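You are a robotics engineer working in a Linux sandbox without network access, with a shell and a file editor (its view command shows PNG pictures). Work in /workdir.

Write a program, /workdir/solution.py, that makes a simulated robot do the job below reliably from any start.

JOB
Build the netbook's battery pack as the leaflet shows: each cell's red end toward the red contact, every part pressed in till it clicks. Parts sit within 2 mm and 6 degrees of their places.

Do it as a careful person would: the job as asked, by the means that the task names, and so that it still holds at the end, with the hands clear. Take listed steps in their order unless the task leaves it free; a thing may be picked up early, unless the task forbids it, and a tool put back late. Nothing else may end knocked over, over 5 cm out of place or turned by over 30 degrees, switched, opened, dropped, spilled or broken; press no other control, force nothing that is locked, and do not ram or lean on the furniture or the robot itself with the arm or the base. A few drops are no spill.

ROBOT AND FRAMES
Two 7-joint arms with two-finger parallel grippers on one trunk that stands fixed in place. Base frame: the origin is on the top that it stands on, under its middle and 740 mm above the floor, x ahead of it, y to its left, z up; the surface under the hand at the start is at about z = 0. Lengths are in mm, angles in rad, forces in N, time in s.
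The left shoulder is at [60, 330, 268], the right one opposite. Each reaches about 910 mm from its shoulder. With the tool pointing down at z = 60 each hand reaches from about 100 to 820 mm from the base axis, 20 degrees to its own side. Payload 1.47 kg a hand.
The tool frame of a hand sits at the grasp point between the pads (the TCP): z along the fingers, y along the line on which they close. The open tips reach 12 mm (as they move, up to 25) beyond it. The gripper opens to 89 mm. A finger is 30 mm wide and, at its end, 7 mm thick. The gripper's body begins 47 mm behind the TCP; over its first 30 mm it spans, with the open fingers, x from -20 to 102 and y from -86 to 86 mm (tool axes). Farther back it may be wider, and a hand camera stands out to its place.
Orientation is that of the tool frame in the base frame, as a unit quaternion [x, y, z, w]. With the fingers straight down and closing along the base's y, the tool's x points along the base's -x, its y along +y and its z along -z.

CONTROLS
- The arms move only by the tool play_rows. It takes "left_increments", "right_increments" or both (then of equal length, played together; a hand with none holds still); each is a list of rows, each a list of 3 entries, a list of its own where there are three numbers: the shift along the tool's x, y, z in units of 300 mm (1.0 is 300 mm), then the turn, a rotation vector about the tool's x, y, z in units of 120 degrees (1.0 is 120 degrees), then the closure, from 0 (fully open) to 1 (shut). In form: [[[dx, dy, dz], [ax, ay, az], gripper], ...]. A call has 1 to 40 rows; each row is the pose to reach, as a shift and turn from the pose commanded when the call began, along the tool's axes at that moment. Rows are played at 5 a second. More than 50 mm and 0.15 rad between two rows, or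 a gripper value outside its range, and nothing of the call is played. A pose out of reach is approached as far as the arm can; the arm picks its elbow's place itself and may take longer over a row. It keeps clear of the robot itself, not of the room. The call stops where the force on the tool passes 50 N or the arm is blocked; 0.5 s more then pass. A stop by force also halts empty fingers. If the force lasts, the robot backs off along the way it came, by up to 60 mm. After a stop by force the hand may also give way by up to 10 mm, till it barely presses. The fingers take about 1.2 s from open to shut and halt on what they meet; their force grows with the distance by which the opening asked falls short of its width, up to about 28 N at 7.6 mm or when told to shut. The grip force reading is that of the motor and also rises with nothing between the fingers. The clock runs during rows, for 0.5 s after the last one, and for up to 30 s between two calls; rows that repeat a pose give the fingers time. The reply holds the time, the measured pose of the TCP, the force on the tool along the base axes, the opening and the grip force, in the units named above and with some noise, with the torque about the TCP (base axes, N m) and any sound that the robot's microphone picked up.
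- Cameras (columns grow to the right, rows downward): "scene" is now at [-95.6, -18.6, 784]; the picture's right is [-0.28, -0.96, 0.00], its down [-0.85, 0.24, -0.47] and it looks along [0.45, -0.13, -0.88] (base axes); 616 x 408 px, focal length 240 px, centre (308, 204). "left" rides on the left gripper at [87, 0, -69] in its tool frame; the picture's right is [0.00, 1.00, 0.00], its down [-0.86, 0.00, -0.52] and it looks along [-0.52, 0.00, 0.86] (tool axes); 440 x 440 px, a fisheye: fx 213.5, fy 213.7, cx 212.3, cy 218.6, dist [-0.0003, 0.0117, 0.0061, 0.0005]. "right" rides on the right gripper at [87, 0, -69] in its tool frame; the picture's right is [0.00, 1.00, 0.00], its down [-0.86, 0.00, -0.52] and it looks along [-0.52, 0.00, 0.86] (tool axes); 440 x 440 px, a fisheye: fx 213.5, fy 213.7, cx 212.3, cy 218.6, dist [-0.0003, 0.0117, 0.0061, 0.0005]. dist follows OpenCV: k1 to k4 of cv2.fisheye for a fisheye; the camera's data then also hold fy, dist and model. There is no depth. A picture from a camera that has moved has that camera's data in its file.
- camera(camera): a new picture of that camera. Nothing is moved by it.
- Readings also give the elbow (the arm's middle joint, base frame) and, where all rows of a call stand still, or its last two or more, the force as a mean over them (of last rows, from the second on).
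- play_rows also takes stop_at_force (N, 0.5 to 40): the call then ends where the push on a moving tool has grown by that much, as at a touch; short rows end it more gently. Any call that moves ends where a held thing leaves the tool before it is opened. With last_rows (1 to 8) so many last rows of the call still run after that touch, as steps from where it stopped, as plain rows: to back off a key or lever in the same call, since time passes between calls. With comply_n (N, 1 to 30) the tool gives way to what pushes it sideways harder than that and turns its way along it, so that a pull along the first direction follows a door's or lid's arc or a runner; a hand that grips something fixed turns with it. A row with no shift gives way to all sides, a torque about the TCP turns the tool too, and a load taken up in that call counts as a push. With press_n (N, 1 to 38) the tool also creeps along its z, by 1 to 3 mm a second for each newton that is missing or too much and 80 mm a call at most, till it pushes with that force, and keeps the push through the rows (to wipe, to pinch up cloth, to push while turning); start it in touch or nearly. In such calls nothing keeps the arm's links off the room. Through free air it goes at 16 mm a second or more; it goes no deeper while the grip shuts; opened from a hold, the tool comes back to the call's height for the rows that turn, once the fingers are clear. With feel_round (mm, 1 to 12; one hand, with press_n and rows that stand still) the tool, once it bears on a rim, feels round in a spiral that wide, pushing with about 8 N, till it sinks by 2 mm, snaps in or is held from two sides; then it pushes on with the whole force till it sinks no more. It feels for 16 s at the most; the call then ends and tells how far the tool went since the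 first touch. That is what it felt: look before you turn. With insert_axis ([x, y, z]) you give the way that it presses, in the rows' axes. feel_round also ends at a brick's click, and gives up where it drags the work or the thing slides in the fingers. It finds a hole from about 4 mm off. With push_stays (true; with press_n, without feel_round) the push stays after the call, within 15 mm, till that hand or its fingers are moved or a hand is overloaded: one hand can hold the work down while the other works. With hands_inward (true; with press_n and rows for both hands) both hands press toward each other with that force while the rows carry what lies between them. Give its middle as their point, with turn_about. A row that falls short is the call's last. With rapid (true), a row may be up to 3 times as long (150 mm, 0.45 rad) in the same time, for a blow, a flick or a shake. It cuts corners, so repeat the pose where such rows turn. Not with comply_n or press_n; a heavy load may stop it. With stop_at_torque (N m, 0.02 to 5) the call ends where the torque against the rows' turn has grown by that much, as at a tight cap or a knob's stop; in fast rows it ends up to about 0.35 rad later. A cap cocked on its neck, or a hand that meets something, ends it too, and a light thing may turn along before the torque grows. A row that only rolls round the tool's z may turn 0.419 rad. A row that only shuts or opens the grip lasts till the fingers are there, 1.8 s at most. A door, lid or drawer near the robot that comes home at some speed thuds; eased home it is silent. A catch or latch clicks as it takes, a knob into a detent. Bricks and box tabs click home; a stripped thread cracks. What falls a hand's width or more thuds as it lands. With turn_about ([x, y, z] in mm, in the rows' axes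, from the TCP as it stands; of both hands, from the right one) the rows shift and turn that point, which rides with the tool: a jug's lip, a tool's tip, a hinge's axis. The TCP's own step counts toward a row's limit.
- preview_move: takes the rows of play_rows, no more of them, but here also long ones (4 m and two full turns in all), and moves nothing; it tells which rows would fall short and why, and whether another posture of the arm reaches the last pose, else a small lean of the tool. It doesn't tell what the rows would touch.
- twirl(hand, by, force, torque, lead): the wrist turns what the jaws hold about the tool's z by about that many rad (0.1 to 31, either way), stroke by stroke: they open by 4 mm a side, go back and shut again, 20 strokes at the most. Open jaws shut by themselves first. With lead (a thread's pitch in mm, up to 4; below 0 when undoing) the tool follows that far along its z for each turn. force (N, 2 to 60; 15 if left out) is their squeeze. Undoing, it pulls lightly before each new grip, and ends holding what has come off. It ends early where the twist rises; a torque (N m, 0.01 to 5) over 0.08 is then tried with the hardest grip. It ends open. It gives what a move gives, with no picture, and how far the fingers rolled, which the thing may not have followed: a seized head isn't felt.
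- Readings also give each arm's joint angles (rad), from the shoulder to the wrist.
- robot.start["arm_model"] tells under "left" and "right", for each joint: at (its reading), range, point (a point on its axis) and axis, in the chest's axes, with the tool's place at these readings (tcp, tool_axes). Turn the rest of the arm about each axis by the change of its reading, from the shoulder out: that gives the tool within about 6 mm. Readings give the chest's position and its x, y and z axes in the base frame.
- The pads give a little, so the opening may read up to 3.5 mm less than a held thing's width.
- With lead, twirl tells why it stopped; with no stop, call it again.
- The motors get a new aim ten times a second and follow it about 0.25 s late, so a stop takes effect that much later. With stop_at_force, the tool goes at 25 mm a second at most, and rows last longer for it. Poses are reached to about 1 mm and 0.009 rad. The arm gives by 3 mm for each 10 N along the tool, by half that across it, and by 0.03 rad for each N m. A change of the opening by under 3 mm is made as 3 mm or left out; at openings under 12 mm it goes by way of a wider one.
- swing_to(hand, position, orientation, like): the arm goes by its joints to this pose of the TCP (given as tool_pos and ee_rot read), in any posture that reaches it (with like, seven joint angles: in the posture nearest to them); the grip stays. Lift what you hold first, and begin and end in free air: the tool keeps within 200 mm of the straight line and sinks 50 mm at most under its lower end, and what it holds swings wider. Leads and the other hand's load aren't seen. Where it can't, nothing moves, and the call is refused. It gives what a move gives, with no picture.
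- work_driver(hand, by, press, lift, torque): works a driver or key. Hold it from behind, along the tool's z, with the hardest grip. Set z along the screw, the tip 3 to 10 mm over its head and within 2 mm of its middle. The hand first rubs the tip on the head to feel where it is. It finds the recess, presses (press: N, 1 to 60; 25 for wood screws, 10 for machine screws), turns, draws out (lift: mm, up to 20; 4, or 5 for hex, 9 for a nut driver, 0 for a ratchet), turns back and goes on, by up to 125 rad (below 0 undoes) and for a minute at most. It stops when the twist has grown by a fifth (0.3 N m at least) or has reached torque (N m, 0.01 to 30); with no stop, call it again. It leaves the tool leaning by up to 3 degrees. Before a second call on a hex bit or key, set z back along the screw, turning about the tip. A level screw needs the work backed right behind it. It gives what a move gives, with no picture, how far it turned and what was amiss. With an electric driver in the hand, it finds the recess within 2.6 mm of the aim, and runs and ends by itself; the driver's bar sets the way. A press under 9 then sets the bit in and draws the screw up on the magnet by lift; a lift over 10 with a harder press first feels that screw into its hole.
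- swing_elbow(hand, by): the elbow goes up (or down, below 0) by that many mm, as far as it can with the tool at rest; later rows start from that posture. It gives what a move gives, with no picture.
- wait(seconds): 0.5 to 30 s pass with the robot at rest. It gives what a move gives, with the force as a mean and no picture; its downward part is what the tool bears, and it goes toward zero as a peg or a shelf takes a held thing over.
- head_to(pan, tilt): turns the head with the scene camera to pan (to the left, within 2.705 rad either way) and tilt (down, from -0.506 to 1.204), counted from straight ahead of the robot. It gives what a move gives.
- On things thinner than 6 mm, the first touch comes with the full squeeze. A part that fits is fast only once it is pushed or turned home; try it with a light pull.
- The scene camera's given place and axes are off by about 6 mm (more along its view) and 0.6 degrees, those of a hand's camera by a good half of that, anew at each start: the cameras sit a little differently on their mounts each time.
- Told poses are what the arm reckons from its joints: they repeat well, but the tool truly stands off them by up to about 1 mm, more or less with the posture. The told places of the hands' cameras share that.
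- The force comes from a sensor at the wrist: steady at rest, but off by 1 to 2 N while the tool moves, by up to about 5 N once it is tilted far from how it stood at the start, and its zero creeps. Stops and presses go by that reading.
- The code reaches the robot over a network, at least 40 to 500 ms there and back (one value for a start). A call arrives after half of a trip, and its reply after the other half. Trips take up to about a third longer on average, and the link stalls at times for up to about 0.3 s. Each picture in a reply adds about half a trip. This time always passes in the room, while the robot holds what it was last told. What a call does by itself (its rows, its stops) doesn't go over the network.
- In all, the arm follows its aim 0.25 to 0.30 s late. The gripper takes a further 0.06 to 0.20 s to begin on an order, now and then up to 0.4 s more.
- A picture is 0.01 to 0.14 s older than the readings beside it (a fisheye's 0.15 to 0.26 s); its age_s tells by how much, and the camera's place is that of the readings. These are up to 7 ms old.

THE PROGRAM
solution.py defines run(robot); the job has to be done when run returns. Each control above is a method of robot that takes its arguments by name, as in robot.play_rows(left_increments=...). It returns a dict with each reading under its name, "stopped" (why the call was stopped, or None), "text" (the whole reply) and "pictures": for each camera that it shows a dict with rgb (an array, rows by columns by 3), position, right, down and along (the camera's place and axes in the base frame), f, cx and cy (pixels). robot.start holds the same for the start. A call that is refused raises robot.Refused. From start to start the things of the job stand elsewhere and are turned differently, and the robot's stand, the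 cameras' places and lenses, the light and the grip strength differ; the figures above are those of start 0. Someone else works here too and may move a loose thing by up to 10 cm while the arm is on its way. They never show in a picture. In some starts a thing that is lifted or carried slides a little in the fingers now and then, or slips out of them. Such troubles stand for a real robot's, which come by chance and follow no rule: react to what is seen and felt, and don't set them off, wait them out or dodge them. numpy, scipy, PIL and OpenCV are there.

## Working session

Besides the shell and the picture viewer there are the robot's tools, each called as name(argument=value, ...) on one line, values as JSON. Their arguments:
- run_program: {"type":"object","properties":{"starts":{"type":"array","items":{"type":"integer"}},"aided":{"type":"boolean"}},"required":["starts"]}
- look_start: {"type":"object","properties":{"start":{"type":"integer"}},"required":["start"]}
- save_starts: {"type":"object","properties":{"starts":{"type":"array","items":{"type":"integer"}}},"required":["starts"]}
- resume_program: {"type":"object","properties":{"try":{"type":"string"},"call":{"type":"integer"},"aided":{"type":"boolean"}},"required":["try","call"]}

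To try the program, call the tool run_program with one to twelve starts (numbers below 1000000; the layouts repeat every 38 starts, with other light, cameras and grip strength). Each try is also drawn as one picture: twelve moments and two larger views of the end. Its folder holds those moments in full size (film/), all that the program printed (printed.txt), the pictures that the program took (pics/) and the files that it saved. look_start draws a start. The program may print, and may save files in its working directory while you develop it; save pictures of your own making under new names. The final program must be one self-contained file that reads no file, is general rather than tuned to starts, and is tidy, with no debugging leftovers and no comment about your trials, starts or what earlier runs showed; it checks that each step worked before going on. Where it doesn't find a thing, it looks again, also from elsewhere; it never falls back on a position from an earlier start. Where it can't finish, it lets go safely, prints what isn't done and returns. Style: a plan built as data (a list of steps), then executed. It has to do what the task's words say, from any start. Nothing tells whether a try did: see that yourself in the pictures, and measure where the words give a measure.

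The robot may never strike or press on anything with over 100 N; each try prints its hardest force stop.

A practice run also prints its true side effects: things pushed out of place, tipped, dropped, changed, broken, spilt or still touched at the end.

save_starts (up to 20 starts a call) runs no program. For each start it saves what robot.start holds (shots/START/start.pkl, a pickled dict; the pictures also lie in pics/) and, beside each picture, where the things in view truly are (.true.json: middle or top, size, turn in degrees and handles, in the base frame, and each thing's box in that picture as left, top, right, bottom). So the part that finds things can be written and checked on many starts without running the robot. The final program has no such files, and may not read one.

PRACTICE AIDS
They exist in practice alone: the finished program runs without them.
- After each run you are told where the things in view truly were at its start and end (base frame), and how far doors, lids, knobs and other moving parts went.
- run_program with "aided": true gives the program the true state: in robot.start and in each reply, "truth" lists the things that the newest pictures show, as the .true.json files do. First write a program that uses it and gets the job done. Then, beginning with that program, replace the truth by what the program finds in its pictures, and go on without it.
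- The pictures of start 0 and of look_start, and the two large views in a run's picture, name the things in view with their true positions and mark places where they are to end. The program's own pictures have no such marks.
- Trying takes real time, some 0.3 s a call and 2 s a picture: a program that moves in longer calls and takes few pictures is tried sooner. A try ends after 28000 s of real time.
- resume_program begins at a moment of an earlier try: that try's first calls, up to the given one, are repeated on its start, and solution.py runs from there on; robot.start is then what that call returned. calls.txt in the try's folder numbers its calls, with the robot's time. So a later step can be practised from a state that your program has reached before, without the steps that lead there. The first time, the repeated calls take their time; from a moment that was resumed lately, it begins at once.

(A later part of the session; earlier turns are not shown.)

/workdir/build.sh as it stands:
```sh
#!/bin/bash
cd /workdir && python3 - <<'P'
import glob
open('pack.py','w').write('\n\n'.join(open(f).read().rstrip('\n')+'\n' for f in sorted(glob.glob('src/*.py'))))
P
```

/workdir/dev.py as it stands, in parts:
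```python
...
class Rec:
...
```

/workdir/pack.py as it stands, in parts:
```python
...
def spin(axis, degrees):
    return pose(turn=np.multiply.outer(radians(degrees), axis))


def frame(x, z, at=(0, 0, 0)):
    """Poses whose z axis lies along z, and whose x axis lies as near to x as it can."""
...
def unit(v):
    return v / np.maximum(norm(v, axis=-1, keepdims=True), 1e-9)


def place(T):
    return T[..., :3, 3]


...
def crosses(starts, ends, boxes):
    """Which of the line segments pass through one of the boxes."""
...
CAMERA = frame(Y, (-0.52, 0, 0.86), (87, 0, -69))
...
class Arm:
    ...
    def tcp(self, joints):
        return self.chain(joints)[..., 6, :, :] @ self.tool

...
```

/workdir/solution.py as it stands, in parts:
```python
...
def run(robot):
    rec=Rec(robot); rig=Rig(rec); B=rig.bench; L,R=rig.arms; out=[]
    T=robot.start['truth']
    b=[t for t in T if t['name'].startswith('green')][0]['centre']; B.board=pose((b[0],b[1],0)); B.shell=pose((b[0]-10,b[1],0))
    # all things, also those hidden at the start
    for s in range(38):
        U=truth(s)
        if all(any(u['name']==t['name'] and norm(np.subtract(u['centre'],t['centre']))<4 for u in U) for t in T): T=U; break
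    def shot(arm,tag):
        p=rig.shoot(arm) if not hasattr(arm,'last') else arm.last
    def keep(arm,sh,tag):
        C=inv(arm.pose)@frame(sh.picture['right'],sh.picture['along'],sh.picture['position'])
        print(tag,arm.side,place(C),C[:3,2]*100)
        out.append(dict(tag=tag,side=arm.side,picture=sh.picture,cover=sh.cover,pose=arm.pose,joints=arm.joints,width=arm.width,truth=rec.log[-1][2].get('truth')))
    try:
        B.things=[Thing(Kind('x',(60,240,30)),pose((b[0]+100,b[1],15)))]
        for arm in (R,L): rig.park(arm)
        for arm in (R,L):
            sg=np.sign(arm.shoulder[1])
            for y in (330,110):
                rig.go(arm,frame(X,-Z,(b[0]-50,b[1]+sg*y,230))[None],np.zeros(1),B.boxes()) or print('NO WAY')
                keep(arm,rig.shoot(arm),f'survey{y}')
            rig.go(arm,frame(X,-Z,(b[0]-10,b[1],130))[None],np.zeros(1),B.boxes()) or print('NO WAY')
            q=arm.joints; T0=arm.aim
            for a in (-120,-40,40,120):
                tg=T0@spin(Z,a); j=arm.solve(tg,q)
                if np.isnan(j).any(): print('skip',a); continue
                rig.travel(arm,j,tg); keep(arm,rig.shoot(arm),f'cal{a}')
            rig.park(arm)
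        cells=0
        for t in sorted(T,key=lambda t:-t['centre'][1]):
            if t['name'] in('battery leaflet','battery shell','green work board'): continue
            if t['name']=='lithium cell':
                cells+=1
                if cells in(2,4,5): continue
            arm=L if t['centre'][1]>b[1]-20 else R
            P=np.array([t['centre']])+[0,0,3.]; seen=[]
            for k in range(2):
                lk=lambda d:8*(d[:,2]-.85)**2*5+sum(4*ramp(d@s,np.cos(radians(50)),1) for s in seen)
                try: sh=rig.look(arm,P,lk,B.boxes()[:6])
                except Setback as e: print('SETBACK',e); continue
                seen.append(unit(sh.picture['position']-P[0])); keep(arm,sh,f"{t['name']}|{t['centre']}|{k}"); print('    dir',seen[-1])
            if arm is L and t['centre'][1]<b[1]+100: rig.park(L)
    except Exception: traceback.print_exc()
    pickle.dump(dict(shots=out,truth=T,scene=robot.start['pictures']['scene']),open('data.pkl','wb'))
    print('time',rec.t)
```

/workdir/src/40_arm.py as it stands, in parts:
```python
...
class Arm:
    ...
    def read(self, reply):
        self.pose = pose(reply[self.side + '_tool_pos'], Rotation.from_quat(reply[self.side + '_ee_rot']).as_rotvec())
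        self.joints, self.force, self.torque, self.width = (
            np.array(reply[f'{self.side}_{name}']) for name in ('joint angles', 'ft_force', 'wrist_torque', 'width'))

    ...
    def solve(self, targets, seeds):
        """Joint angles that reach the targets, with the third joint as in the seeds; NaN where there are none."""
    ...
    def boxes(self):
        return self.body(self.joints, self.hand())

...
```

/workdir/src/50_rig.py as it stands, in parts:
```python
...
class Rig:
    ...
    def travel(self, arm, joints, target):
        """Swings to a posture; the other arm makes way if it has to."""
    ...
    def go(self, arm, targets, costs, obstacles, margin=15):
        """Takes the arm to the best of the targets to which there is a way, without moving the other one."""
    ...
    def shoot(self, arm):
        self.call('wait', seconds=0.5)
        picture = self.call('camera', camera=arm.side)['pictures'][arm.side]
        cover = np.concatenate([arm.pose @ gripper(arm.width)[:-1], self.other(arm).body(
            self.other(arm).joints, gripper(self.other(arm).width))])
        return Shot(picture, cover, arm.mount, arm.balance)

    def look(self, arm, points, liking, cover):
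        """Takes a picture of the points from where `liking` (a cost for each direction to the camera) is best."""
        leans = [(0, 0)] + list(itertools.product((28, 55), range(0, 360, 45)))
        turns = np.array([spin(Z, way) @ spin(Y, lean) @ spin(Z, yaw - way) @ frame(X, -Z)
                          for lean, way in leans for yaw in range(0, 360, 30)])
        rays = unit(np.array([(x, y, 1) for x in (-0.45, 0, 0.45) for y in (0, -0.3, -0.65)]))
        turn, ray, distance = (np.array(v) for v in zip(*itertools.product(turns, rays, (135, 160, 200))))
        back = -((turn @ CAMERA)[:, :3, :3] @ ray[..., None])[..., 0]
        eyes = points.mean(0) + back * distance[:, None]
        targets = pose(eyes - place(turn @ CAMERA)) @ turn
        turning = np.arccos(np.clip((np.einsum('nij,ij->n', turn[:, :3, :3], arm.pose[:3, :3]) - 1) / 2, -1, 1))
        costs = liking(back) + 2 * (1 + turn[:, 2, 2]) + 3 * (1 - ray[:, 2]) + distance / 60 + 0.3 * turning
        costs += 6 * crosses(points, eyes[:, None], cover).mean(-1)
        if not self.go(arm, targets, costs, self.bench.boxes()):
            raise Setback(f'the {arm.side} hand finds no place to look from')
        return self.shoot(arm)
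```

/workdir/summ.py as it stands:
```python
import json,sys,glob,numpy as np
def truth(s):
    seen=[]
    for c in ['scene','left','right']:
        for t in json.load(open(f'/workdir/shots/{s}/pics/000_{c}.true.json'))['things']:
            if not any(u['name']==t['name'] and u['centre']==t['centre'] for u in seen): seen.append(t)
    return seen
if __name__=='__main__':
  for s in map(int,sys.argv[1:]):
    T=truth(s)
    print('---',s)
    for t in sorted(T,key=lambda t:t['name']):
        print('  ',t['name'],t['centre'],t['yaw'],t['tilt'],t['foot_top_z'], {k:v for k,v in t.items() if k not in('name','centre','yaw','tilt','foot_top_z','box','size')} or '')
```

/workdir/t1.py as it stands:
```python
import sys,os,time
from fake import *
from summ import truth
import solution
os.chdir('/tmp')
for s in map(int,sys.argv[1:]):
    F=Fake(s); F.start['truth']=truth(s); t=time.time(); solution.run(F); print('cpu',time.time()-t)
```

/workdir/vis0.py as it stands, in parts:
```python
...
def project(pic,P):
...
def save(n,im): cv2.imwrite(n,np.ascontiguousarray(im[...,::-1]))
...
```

```bash
cd /workdir && python3 - <<'E'
s=open('src/50_rig.py').read()
s=s.replace("def look(self, arm, points, liking, cover):","def look(self, arm, points, liking, cover, distances=(135, 160, 200)):")
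s=s.replace("itertools.product(turns, rays, (135, 160, 200))","itertools.product(turns, rays, distances)")
s=s.replace("""        costs += 6 * crosses(points, eyes[:, None], cover).mean(-1)
""","""        sight = unit((points - eyes[:, None]) @ (turn @ CAMERA)[:, :3, :3])
        costs += 12 * (crosses(points, eyes[:, None], cover) | (sight[..., 2] < 0.55) | (sight[..., 1] > 0.15)).mean(-1)
""")
open('src/50_rig.py','w').write(s)
s=open('solution.py').read()
s=s.replace("""                rig.go(arm,frame(X,-Z,(b[0]-50,b[1]+sg*y,230))[None],np.zeros(1),B.boxes()) or print('NO WAY')
                keep(arm,rig.shoot(arm),f'survey{y}')
""","""                P=np.array([(b[0]+u,b[1]+sg*y+v,12) for u in(-220,-20,160) for v in(-130,0,130)],float)
                keep(arm,rig.look(arm,P,lambda d:20*(1-d[:,2]),B.boxes()[:6],(270,320)),f'survey{y}')
""")
s=s.replace("""            for a in (-120,-40,40,120):
                tg=T0@spin(Z,a); j=arm.solve(tg,q)
                if np.isnan(j).any(): print('skip',a); continue
                rig.travel(arm,j,tg); keep(arm,rig.shoot(arm),f'cal{a}')
""","""            for a in (-2.1,0,2.1):
                j=q.copy(); j[6]=a; tg=T0@inv(arm.tcp(q))@arm.tcp(j)
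                rig.travel(arm,j,tg); keep(arm,rig.shoot(arm),f'cal{a}')
""")
s=s.replace("        print(tag,arm.side,place(C),C[:3,2]*100)\n","").replace("; print('    dir',seen[-1])","").replace("rec=Rec(robot)","rec=Rec(robot,False)")
open('solution.py','w').write(s)
E
./build.sh && python3 t1.py 0 9 12 22 31 37 7 8 10 11 | grep -E "SETB|NO WAY|time|Err"
```

```text
time 154.6393126980707
time 161.20760965879546
time 154.10567990374628
time 150.92395137528905
time 162.23430382928987
time 157.06993813098623
time 147.98973092845281
time 143.38919317727138
time 158.98030740497558
time 145.42581567932552
```

run_program(starts=[7,8,10,12,19,24,32,35,37,2], aided=true)

```text
start 7: the program ran to its end; ended at 137 s after 101 calls; force stops 0; side effects: none; picture: runs/015_start7/film.png
truly, at the start (base frame, mm): black contact middle [326.0, 125.0, 15.0], turned 74.0 degrees; link contact middle [415.0, 175.0, 25.0], turned -90.0 degrees; link contact middle [364.0, 251.0, 15.0], turned 13.0 degrees; red contact middle [481.0, 323.0, 15.0], turned 40.0 degrees; lithium cell middle [426.0, -240.0, 26.0], turned -90.0 degrees; lithium cell middle [423.0, -389.0, 24.0], turned 86.0 degrees; lithium cell middle [329.0, -206.0, 21.0], turned -154.0 degrees; lithium cell middle [485.0, -334.0, 21.0], turned 81.0 degrees; lithium cell middle [235.0, 26.0, 21.0], turned 75.0 degrees; lithium cell middle [215.0, -368.0, 21.0], turned -29.0 degrees; protection board middle [328.0, 347.0, 13.0], turned 37.0 degrees; blade connector middle [270.0, -66.0, 15.0], turned 170.0 degrees; battery lid middle [440.0, -45.0, 19.0], turned -90.0 degrees; battery leaflet middle [605.0, -45.0, 133.0], turned -90.0 degrees; battery shell middle [330.0, -45.0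, 23.0], turned -90.0 degrees; green work board middle [340.0, -45.0, 10.0], turned -90.0 degrees
truly, at the end (base frame, mm): black contact middle [326.0, 125.0, 15.0], turned 74.0 degrees; link contact middle [415.0, 175.0, 25.0], turned -90.0 degrees; link contact middle [364.0, 251.0, 15.0], turned 13.0 degrees; red contact middle [481.0, 323.0, 15.0], turned 40.0 degrees; lithium cell middle [426.0, -240.0, 26.0], turned -90.0 degrees; lithium cell middle [423.0, -389.0, 24.0], turned 86.0 degrees; lithium cell middle [329.0, -206.0, 21.0], turned -154.0 degrees; lithium cell middle [485.0, -334.0, 21.0], turned 81.0 degrees; lithium cell middle [235.0, 26.0, 21.0], turned 75.0 degrees; lithium cell middle [215.0, -368.0, 21.0], turned -29.0 degrees; protection board middle [328.0, 347.0, 13.0], turned 37.0 degrees; blade connector middle [270.0, -66.0, 15.0], turned 170.0 degrees; battery lid middle [440.0, -45.0, 19.0], turned -90.0 degrees; battery shell middle [330.0, -45.0, 23.0], turned -90.0 degrees; green work board middle [340.0, -45.0, 10.0], turned -90.0 degrees; battery leaflet middle [605.0, -45.0, 133.0], turned -90.0 degrees
time 136.7

start 8: the program ran to its end; ended at 169 s after 99 calls; force stops 0; side effects: none; picture: runs/015_start8/film.png
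truly, at the start (base frame, mm): black contact middle [322.0, 56.0, 15.0], turned -27.0 degrees; link contact middle [388.0, 101.0, 15.0], turned 73.0 degrees; link contact middle [496.0, 230.0, 11.0], turned 0.0 degrees; red contact middle [432.0, 272.0, 15.0], turned 97.0 degrees; lithium cell middle [466.0, -284.0, 21.0], turned -92.0 degrees; lithium cell middle [429.0, -438.0, 21.0], turned -149.0 degrees; lithium cell middle [349.0, -290.0, 26.0], turned -90.0 degrees; lithium cell middle [352.0, -456.0, 21.0], turned 79.0 degrees; lithium cell middle [221.0, -230.0, 21.0], turned 67.0 degrees; lithium cell middle [132.0, -65.0, 9.0], turned 35.0 degrees; protection board middle [348.0, 275.0, 15.0], turned -58.0 degrees; blade connector middle [185.0, 100.0, 12.0], turned -73.0 degrees; battery lid middle [440.0, -95.0, 19.0], turned -90.0 degrees; battery leaflet middle [605.0, -95.0, 133.0], turned -90.0 degrees; battery shell middle [330.0, -95.0, 23.0], turned -90.0 degrees; green work board middle [340.0, -95.0, 10.0], turned -90.0 degrees
truly, at the end (base frame, mm): black contact middle [322.0, 56.0, 15.0], turned -27.0 degrees; link contact middle [388.0, 101.0, 15.0], turned 73.0 degrees; link contact middle [496.0, 230.0, 11.0], turned 0.0 degrees; red contact middle [432.0, 272.0, 15.0], turned 97.0 degrees; lithium cell middle [466.0, -284.0, 21.0], turned -92.0 degrees; lithium cell middle [429.0, -438.0, 21.0], turned -149.0 degrees; lithium cell middle [349.0, -290.0, 26.0], turned -90.0 degrees; lithium cell middle [352.0, -456.0, 21.0], turned 79.0 degrees; lithium cell middle [221.0, -230.0, 21.0], turned 67.0 degrees; lithium cell middle [132.0, -65.0, 9.0], turned 35.0 degrees; protection board middle [348.0, 275.0, 15.0], turned -58.0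 degrees; blade connector middle [185.0, 100.0, 12.0], turned -73.0 degrees; battery lid middle [440.0, -95.0, 19.0], turned -90.0 degrees; battery shell middle [330.0, -95.0, 23.0], turned -90.0 degrees; green work board middle [340.0, -95.0, 10.0], turned -90.0 degrees; replacement battery middle [215.0, -835.0, 9.0], turned 2.0 degrees
time 168.2

start 10: the program ran to its end; ended at 154 s after 101 calls; force stops 0; side effects: none; picture: runs/015_start10/film.png
truly, at the start (base frame, mm): black contact middle [291.0, 65.0, 15.0], turned -118.0 degrees; link contact middle [420.0, 53.0, 15.0], turned -61.0 degrees; link contact middle [415.0, 301.0, 10.0], turned 88.0 degrees; red contact middle [350.0, 247.0, 15.0], turned 103.0 degrees; lithium cell middle [374.0, -290.0, 26.0], turned -90.0 degrees; lithium cell middle [345.0, -405.0, 21.0], turned 86.0 degrees; lithium cell middle [299.0, -290.0, 26.0], turned -90.0 degrees; lithium cell middle [426.0, -356.0, 21.0], turned -4.0 degrees; lithium cell middle [167.0, -327.0, 21.0], turned -83.0 degrees; lithium cell middle [188.0, -205.0, 21.0], turned -65.0 degrees; protection board middle [283.0, 287.0, 15.0], turned 111.0 degrees; blade connector middle [200.0, 189.0, 15.0], turned 86.0 degrees; battery lid middle [390.0, -95.0, 19.0], turned -90.0 degrees; battery leaflet middle [557.0, -91.0, 133.0], turned -89.0 degrees; battery shell middle [280.0, -95.0, 23.0], turned -90.0 degrees; green work board middle [290.0, -95.0, 10.0], turned -90.0 degrees
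truly, at the end (base frame, mm): black contact middle [291.0, 65.0, 15.0], turned -118.0 degrees; link contact middle [420.0, 53.0, 15.0], turned -61.0 degrees; link contact middle [415.0, 301.0, 10.0], turned 88.0 degrees; red contact middle [350.0, 247.0, 15.0], turned 103.0 degrees; lithium cell middle [374.0, -290.0, 26.0], turned -90.0 degrees; lithium cell middle [345.0, -405.0, 21.0], turned 86.0 degrees; lithium cell middle [299.0, -290.0, 26.0], turned -90.0 degrees; lithium cell middle [426.0, -356.0, 21.0], turned -4.0 degrees; lithium cell middle [167.0, -327.0, 21.0], turned -83.0 degrees; lithium cell middle [192.0, -117.0, 21.0], turned -99.0 degrees; protection board middle [283.0, 287.0, 15.0], turned 111.0 degrees; blade connector middle [200.0, 189.0, 15.0], turned 86.0 degrees; battery lid middle [390.0, -95.0, 19.0], turned -90.0 degrees; replacement battery middle [165.0, -835.0, 9.0], turned 2.0 degrees; battery shell middle [280.0, -95.0, 23.0], turned -90.0 degrees; green work board middle [290.0, -95.0, 10.0], turned -90.0 degrees
time 153.8

start 12: the program ran to its end; ended at 146 s after 94 calls; force stops 0; side effects: none; picture: runs/015_start12/film.png
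truly, at the start (base frame, mm): black contact middle [303.0, 97.0, 15.0], turned -46.0 degrees; link contact middle [450.0, 30.0, 10.0], turned -1.0 degrees; link contact middle [440.0, 248.0, 15.0], turned -5.0 degrees; red contact middle [383.0, 276.0, 15.0], turned 83.0 degrees; lithium cell middle [340.0, -222.0, 21.0], turned 165.0 degrees; lithium cell middle [386.0, -450.0, 21.0], turned 3.0 degrees; lithium cell middle [265.0, -289.0, 21.0], turned 89.0 degrees; lithium cell middle [322.0, -453.0, 21.0], turned -93.0 degrees; lithium cell middle [116.0, -223.0, 9.0], turned -63.0 degrees; protection board middle [296.0, 237.0, 15.0], turned 133.0 degrees; blade connector middle [199.0, -35.0, 15.0], turned 58.0 degrees; battery lid middle [390.0, -95.0, 19.0], turned -90.0 degrees; battery leaflet middle [556.0, -86.0, 133.0], turned -90.0 degrees; green work board middle [290.0, -95.0, 10.0], turned -90.0 degrees; battery shell middle [280.0, -95.0, 23.0], turned -90.0 degrees
truly, at the end (base frame, mm): black contact middle [303.0, 97.0, 15.0], turned -46.0 degrees; link contact middle [450.0, 30.0, 10.0], turned -1.0 degrees; link contact middle [440.0, 248.0, 15.0], turned -5.0 degrees; red contact middle [383.0, 276.0, 15.0], turned 83.0 degrees; lithium cell middle [340.0, -222.0, 21.0], turned 165.0 degrees; lithium cell middle [386.0, -450.0, 21.0], turned 3.0 degrees; lithium cell middle [265.0, -289.0, 21.0], turned 89.0 degrees; lithium cell middle [322.0, -453.0, 21.0], turned -93.0 degrees; lithium cell middle [157.0, -421.0, 21.0], turned -152.0 degrees; lithium cell middle [116.0, -223.0, 9.0], turned -63.0 degrees; protection board middle [296.0, 237.0, 15.0], turned 133.0 degrees; blade connector middle [199.0, -35.0, 15.0], turned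 58.0 degrees; battery lid middle [390.0, -95.0, 19.0], turned -90.0 degrees; battery shell middle [280.0, -95.0, 23.0], turned -90.0 degrees; green work board middle [290.0, -95.0, 10.0], turned -90.0 degrees; battery leaflet middle [556.0, -86.0, 133.0], turned -90.0 degrees
time 145.4

start 19: the program ran to its end; ended at 141 s after 105 calls; force stops 0; side effects: none; picture: runs/015_start19/film.png
truly, at the start (base frame, mm): black contact middle [384.0, 95.0, 15.0], turned 161.0 degrees; link contact middle [468.0, 223.0, 15.0], turned 42.0 degrees; link contact middle [486.0, 277.0, 15.0], turned 8.0 degrees; red contact middle [496.0, 364.0, 12.0], turned 0.0 degrees; lithium cell middle [465.0, -158.0, 21.0], turned 131.0 degrees; lithium cell middle [482.0, -369.0, 21.0], turned -42.0 degrees; lithium cell middle [319.0, -176.0, 21.0], turned 99.0 degrees; lithium cell middle [410.0, -225.0, 21.0], turned 152.0 degrees; lithium cell middle [223.0, -132.0, 21.0], turned 170.0 degrees; lithium cell middle [175.0, -261.0, 17.0], turned 172.0 degrees; protection board middle [300.0, 380.0, 15.0], turned -41.0 degrees; blade connector middle [215.0, 90.0, 15.0], turned 163.0 degrees; battery lid middle [440.0, 5.0, 19.0], turned -90.0 degrees; battery leaflet middle [605.0, 5.0, 133.0], turned -90.0 degrees; battery shell middle [330.0, 5.0, 23.0], turned -90.0 degrees; green work board middle [340.0, 5.0, 10.0], turned -90.0 degrees
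truly, at the end (base frame, mm): black contact middle [384.0, 95.0, 15.0], turned 161.0 degrees; link contact middle [468.0, 223.0, 15.0], turned 42.0 degrees; link contact middle [486.0, 277.0, 15.0], turned 8.0 degrees; red contact middle [496.0, 364.0, 12.0], turned 0.0 degrees; lithium cell middle [465.0, -158.0, 21.0], turned 131.0 degrees; lithium cell middle [482.0, -369.0, 21.0], turned -42.0 degrees; lithium cell middle [319.0, -176.0, 21.0], turned 99.0 degrees; lithium cell middle [410.0, -225.0, 21.0], turned 152.0 degrees; lithium cell middle [223.0, -132.0, 21.0], turned 170.0 degrees; lithium cell middle [175.0, -261.0, 17.0], turned 172.0 degrees; protection board middle [300.0, 380.0, 15.0], turned -41.0 degrees; blade connector middle [215.0, 90.0, 15.0], turned 163.0 degrees; battery lid middle [440.0, 5.0, 19.0], turned -90.0 degrees; green work board middle [340.0, 5.0, 10.0], turned -90.0 degrees; battery shell middle [330.0, 5.0, 23.0], turned -90.0 degrees; battery leaflet middle [605.0, 5.0, 133.0], turned -90.0 degrees
time 140.7

start 24: the program ran to its end; ended at 135 s after 103 calls; force stops 0; side effects: none; picture: runs/015_start24/film.png
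truly, at the start (base frame, mm): black contact middle [365.0, 205.0, 15.0], turned -52.0 degrees; link contact middle [471.0, 234.0, 15.0], turned -154.0 degrees; link contact middle [469.0, 337.0, 15.0], turned 133.0 degrees; red contact middle [293.0, 356.0, 15.0], turned -82.0 degrees; lithium cell middle [387.0, -77.0, 21.0], turned 89.0 degrees; lithium cell middle [425.0, -294.0, 21.0], turned 32.0 degrees; lithium cell middle [310.0, -161.0, 21.0], turned 87.0 degrees; lithium cell middle [456.0, -193.0, 21.0], turned 65.0 degrees; lithium cell middle [165.0, -144.0, 16.0], turned 18.0 degrees; lithium cell middle [245.0, -33.0, 21.0], turned 135.0 degrees; protection board middle [413.0, 303.0, 15.0], turned 167.0 degrees; blade connector middle [176.0, 78.0, 10.0], turned 160.0 degrees; battery lid middle [440.0, 55.0, 19.0], turned -90.0 degrees; battery shell middle [330.0, 55.0, 23.0], turned -90.0 degrees; green work board middle [340.0, 55.0, 10.0], turned -90.0 degrees; battery leaflet middle [610.0, 57.0, 133.0], turned -89.0 degrees
truly, at the end (base frame, mm): black contact middle [365.0, 205.0, 15.0], turned -52.0 degrees; link contact middle [471.0, 234.0, 15.0], turned -154.0 degrees; link contact middle [469.0, 337.0, 15.0], turned 133.0 degrees; red contact middle [293.0, 356.0, 15.0], turned -82.0 degrees; lithium cell middle [387.0, -77.0, 21.0], turned 89.0 degrees; lithium cell middle [425.0, -294.0, 21.0], turned 32.0 degrees; lithium cell middle [310.0, -161.0, 21.0], turned 87.0 degrees; lithium cell middle [456.0, -193.0, 21.0], turned 65.0 degrees; lithium cell middle [165.0, -144.0, 16.0], turned 18.0 degrees; lithium cell middle [245.0, -33.0, 21.0], turned 135.0 degrees; protection board middle [413.0, 303.0, 15.0], turned 167.0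 degrees; blade connector middle [176.0, 78.0, 10.0], turned 160.0 degrees; battery lid middle [440.0, 55.0, 19.0], turned -90.0 degrees; green work board middle [340.0, 55.0, 10.0], turned -90.0 degrees; battery shell middle [330.0, 55.0, 23.0], turned -90.0 degrees; battery leaflet middle [610.0, 57.0, 133.0], turned -89.0 degrees
time 135.2

start 32: the program ran to its end; ended at 122 s after 100 calls; force stops 0; side effects: none; picture: runs/015_start32/film.png
truly, at the start (base frame, mm): black contact middle [415.0, 125.0, 25.0], turned -90.0 degrees; link contact middle [342.0, 97.0, 15.0], turned -116.0 degrees; link contact middle [423.0, 331.0, 15.0], turned 65.0 degrees; red contact middle [487.0, 273.0, 15.0], turned -12.0 degrees; lithium cell middle [424.0, -240.0, 26.0], turned -90.0 degrees; lithium cell middle [472.0, -376.0, 21.0], turned 27.0 degrees; lithium cell middle [380.0, -182.0, 21.0], turned 179.0 degrees; lithium cell middle [313.0, -387.0, 21.0], turned 50.0 degrees; lithium cell middle [244.0, -138.0, 21.0], turned 37.0 degrees; lithium cell middle [216.0, -386.0, 21.0], turned -98.0 degrees; protection board middle [435.0, 207.0, 15.0], turned -169.0 degrees; blade connector middle [264.0, 252.0, 15.0], turned -174.0 degrees; battery lid middle [420.0, -41.0, 19.0], turned -82.0 degrees; battery shell middle [330.0, -45.0, 23.0], turned -90.0 degrees; battery leaflet middle [605.0, -45.0, 133.0], turned -90.0 degrees; green work board middle [340.0, -45.0, 10.0], turned -90.0 degrees
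truly, at the end (base frame, mm): black contact middle [415.0, 125.0, 25.0], turned -90.0 degrees; link contact middle [342.0, 97.0, 15.0], turned -116.0 degrees; link contact middle [423.0, 331.0, 15.0], turned 65.0 degrees; red contact middle [487.0, 273.0, 15.0], turned -12.0 degrees; lithium cell middle [424.0, -240.0, 26.0], turned -90.0 degrees; lithium cell middle [472.0, -376.0, 21.0], turned 27.0 degrees; lithium cell middle [380.0, -182.0, 21.0], turned 179.0 degrees; lithium cell middle [313.0, -387.0, 21.0], turned 50.0 degrees; lithium cell middle [244.0, -138.0, 21.0], turned 37.0 degrees; lithium cell middle [216.0, -386.0, 21.0], turned -98.0 degrees; protection board middle [435.0, 207.0, 15.0], turned -169.0 degrees; blade connector middle [264.0, 252.0, 15.0], turned -174.0 degrees; battery lid middle [420.0, -41.0, 19.0], turned -82.0 degrees; battery shell middle [330.0, -45.0, 23.0], turned -90.0 degrees; green work board middle [340.0, -45.0, 10.0], turned -90.0 degrees; battery leaflet middle [605.0, -45.0, 133.0], turned -90.0 degrees
time 121.5

start 35: the program ran to its end; ended at 130 s after 100 calls; force stops 0; side effects: none; picture: runs/015_start35/film.png
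truly, at the start (base frame, mm): black contact middle [291.0, 137.0, 15.0], turned 156.0 degrees; link contact middle [426.0, 139.0, 15.0], turned 17.0 degrees; link contact middle [448.0, 230.0, 12.0], turned 0.0 degrees; red contact middle [379.0, 344.0, 11.0], turned 90.0 degrees; lithium cell middle [374.0, -240.0, 26.0], turned -90.0 degrees; lithium cell middle [451.0, -394.0, 18.0], turned 174.0 degrees; lithium cell middle [266.0, -249.0, 21.0], turned 88.0 degrees; lithium cell middle [355.0, -441.0, 9.0], turned 6.0 degrees; lithium cell middle [144.0, -195.0, 21.0], turned 119.0 degrees; lithium cell middle [45.0, -184.0, 9.0], turned -47.0 degrees; protection board middle [249.0, 301.0, 15.0], turned 57.0 degrees; blade connector middle [116.0, -16.0, 3.0], turned 95.0 degrees; battery lid middle [390.0, -45.0, 19.0], turned -90.0 degrees; battery leaflet middle [559.0, -34.0, 133.0], turned -91.0 degrees; battery shell middle [280.0, -45.0, 23.0], turned -90.0 degrees; green work board middle [290.0, -45.0, 10.0], turned -90.0 degrees
truly, at the end (base frame, mm): black contact middle [291.0, 137.0, 15.0], turned 156.0 degrees; link contact middle [426.0, 139.0, 15.0], turned 17.0 degrees; link contact middle [448.0, 230.0, 12.0], turned 0.0 degrees; red contact middle [379.0, 344.0, 11.0], turned 90.0 degrees; lithium cell middle [374.0, -240.0, 26.0], turned -90.0 degrees; lithium cell middle [451.0, -394.0, 18.0], turned 174.0 degrees; lithium cell middle [266.0, -249.0, 21.0], turned 88.0 degrees; lithium cell middle [355.0, -441.0, 9.0], turned 6.0 degrees; lithium cell middle [144.0, -195.0, 21.0], turned 119.0 degrees; lithium cell middle [45.0, -184.0, 9.0], turned -47.0 degrees; protection board middle [249.0, 301.0, 15.0], turned 57.0 degrees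; blade connector middle [116.0, -16.0, 3.0], turned 95.0 degrees; battery lid middle [390.0, -45.0, 19.0], turned -90.0 degrees; battery shell middle [280.0, -45.0, 23.0], turned -90.0 degrees; green work board middle [290.0, -45.0, 10.0], turned -90.0 degrees; battery leaflet middle [559.0, -34.0, 133.0], turned -91.0 degrees
SETBACK the right hand finds no place to look from
time 130.3

start 37: the program ran to its end; ended at 138 s after 101 calls; force stops 0; side effects: none; picture: runs/015_start37/film.png
truly, at the start (base frame, mm): black contact middle [312.0, 6.0, 15.0], turned 63.0 degrees; link contact middle [375.0, 70.0, 15.0], turned 164.0 degrees; link contact middle [471.0, 183.0, 15.0], turned -85.0 degrees; red contact middle [356.0, 223.0, 15.0], turned 87.0 degrees; lithium cell middle [424.0, -340.0, 26.0], turned -90.0 degrees; lithium cell middle [409.0, -521.0, 21.0], turned -15.0 degrees; lithium cell middle [349.0, -340.0, 26.0], turned -90.0 degrees; lithium cell middle [320.0, -487.0, 21.0], turned -111.0 degrees; lithium cell middle [161.0, -412.0, 15.0], turned 22.0 degrees; lithium cell middle [209.0, -339.0, 21.0], turned 59.0 degrees; protection board middle [492.0, 122.0, 15.0], turned 31.0 degrees; blade connector middle [223.0, -148.0, 15.0], turned 38.0 degrees; battery lid middle [440.0, -145.0, 19.0], turned -90.0 degrees; battery shell middle [330.0, -145.0, 23.0], turned -90.0 degrees; green work board middle [340.0, -145.0, 10.0], turned -90.0 degrees; battery leaflet middle [605.0, -145.0, 133.0], turned -90.0 degrees
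truly, at the end (base frame, mm): black contact middle [312.0, 6.0, 15.0], turned 63.0 degrees; link contact middle [375.0, 70.0, 15.0], turned 164.0 degrees; link contact middle [471.0, 183.0, 15.0], turned -85.0 degrees; red contact middle [356.0, 223.0, 15.0], turned 87.0 degrees; lithium cell middle [424.0, -340.0, 26.0], turned -90.0 degrees; lithium cell middle [409.0, -521.0, 21.0], turned -15.0 degrees; lithium cell middle [349.0, -340.0, 26.0], turned -90.0 degrees; lithium cell middle [320.0, -487.0, 21.0], turned -111.0 degrees; lithium cell middle [161.0, -412.0, 15.0], turned 22.0 degrees; lithium cell middle [209.0, -339.0, 21.0], turned 59.0 degrees; protection board middle [492.0, 122.0, 15.0], turned 31.0 degrees; blade connector middle [223.0, -148.0, 15.0], turned 38.0 degrees; battery lid middle [440.0, -145.0, 19.0], turned -90.0 degrees; replacement battery middle [215.0, -885.0, 9.0], turned 2.0 degrees; battery shell middle [330.0, -145.0, 23.0], turned -90.0 degrees; green work board middle [340.0, -145.0, 10.0], turned -90.0 degrees
time 138.3

start 2: the program ran to its end; ended at 146 s after 99 calls; force stops 0; side effects: none; picture: runs/015_start2/film.png
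truly, at the start (base frame, mm): black contact middle [416.0, 148.0, 15.0], turned -106.0 degrees; link contact middle [358.0, 137.0, 15.0], turned -21.0 degrees; link contact middle [417.0, 248.0, 15.0], turned -108.0 degrees; red contact middle [325.0, 293.0, 15.0], turned -157.0 degrees; lithium cell middle [424.0, -240.0, 26.0], turned -90.0 degrees; lithium cell middle [392.0, -313.0, 21.0], turned 118.0 degrees; lithium cell middle [349.0, -240.0, 26.0], turned -90.0 degrees; lithium cell middle [488.0, -394.0, 21.0], turned 151.0 degrees; lithium cell middle [175.0, -166.0, 9.0], turned -83.0 degrees; lithium cell middle [227.0, -402.0, 21.0], turned 9.0 degrees; protection board middle [440.0, 203.0, 15.0], turned 5.0 degrees; blade connector middle [264.0, -27.0, 15.0], turned -37.0 degrees; battery lid middle [440.0, -45.0, 19.0], turned -90.0 degrees; battery shell middle [330.0, -45.0, 23.0], turned -90.0 degrees; green work board middle [340.0, -45.0, 10.0], turned -90.0 degrees; battery leaflet middle [605.0, -45.0, 133.0], turned -90.0 degrees
truly, at the end (base frame, mm): black contact middle [416.0, 148.0, 15.0], turned -106.0 degrees; link contact middle [358.0, 137.0, 15.0], turned -21.0 degrees; link contact middle [417.0, 248.0, 15.0], turned -108.0 degrees; red contact middle [325.0, 293.0, 15.0], turned -157.0 degrees; lithium cell middle [424.0, -240.0, 26.0], turned -90.0 degrees; lithium cell middle [392.0, -313.0, 21.0], turned 118.0 degrees; lithium cell middle [349.0, -240.0, 26.0], turned -90.0 degrees; lithium cell middle [488.0, -394.0, 21.0], turned 151.0 degrees; lithium cell middle [175.0, -166.0, 9.0], turned -83.0 degrees; lithium cell middle [227.0, -402.0, 21.0], turned 9.0 degrees; protection board middle [440.0, 203.0,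 15.0], turned 5.0 degrees; blade connector middle [264.0, -27.0, 15.0], turned -37.0 degrees; battery lid middle [440.0, -45.0, 19.0], turned -90.0 degrees; battery shell middle [330.0, -45.0, 23.0], turned -90.0 degrees; green work board middle [340.0, -45.0, 10.0], turned -90.0 degrees; battery leaflet middle [605.0, -45.0, 133.0], turned -90.0 degrees
time 145.7
```

```bash
cd /workdir; for d in $(ls -d runs/* | tail -10); do echo $d; cat $d/printed.txt; done
```

```text
runs/015_start10
time 153.8
runs/015_start12
time 145.4
runs/015_start19
time 140.7
runs/015_start2
time 145.7
runs/015_start24
time 135.2
runs/015_start32
time 121.5
runs/015_start35
SETBACK the right hand finds no place to look from
time 130.3
runs/015_start37
time 138.3
runs/015_start7
time 136.7
runs/015_start8
time 168.2
```

```bash
cd /workdir
cat > data.py <<'E'
import pickle,glob,numpy as np
from vis0 import save,rectify,project
S=[7,8,10,12,19,24,32,35,37,2,13]
def load(s): return pickle.load(open(glob.glob(f'/workdir/runs/01[45]_start{s}/data.pkl')[0],'rb'))
def board(d): return np.array([t for t in d['truth'] if t['name'].startswith('green')][0]['centre'])*[1,1,0]
def grid(ims,n):
    ims=list(ims)+[np.zeros_like(ims[0])]*(-len(ims)%n)
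    return np.vstack([np.hstack(ims[i:i+n]) for i in range(0,len(ims),n)])
E
python3 -c "
from data import *
ims=[]
for s in (2,35,19):
    d=load(s); ims+=[x['picture']['rgb'] for x in d['shots'] if x['tag'].startswith('survey')]
d=load(32); ims+=[x['picture']['rgb'] for x in d['shots'] if x['tag'].startswith('cal')][:4]
save('pics/a.png',grid(ims,4))
import cv2
ims=[]
for s in S:
    d=load(s)
    for x in d['shots']:
        if x['tag'].startswith(('prot','blade')):
            c=eval(x['tag'].split('|')[1]); u,v=project(x['picture'],c); r=90 if x['tag'][0]=='p' else 45
            ims.append(cv2.resize(cv2.getRectSubPix(x['picture']['rgb'],(2*r,2*r),(float(u),float(v))),(240,240),interpolation=cv2.INTER_CUBIC))
save('pics/b.png',np.clip(grid(ims,8)*1.4,0,255).astype(np.uint8))
"
```

```text
(no output)
```

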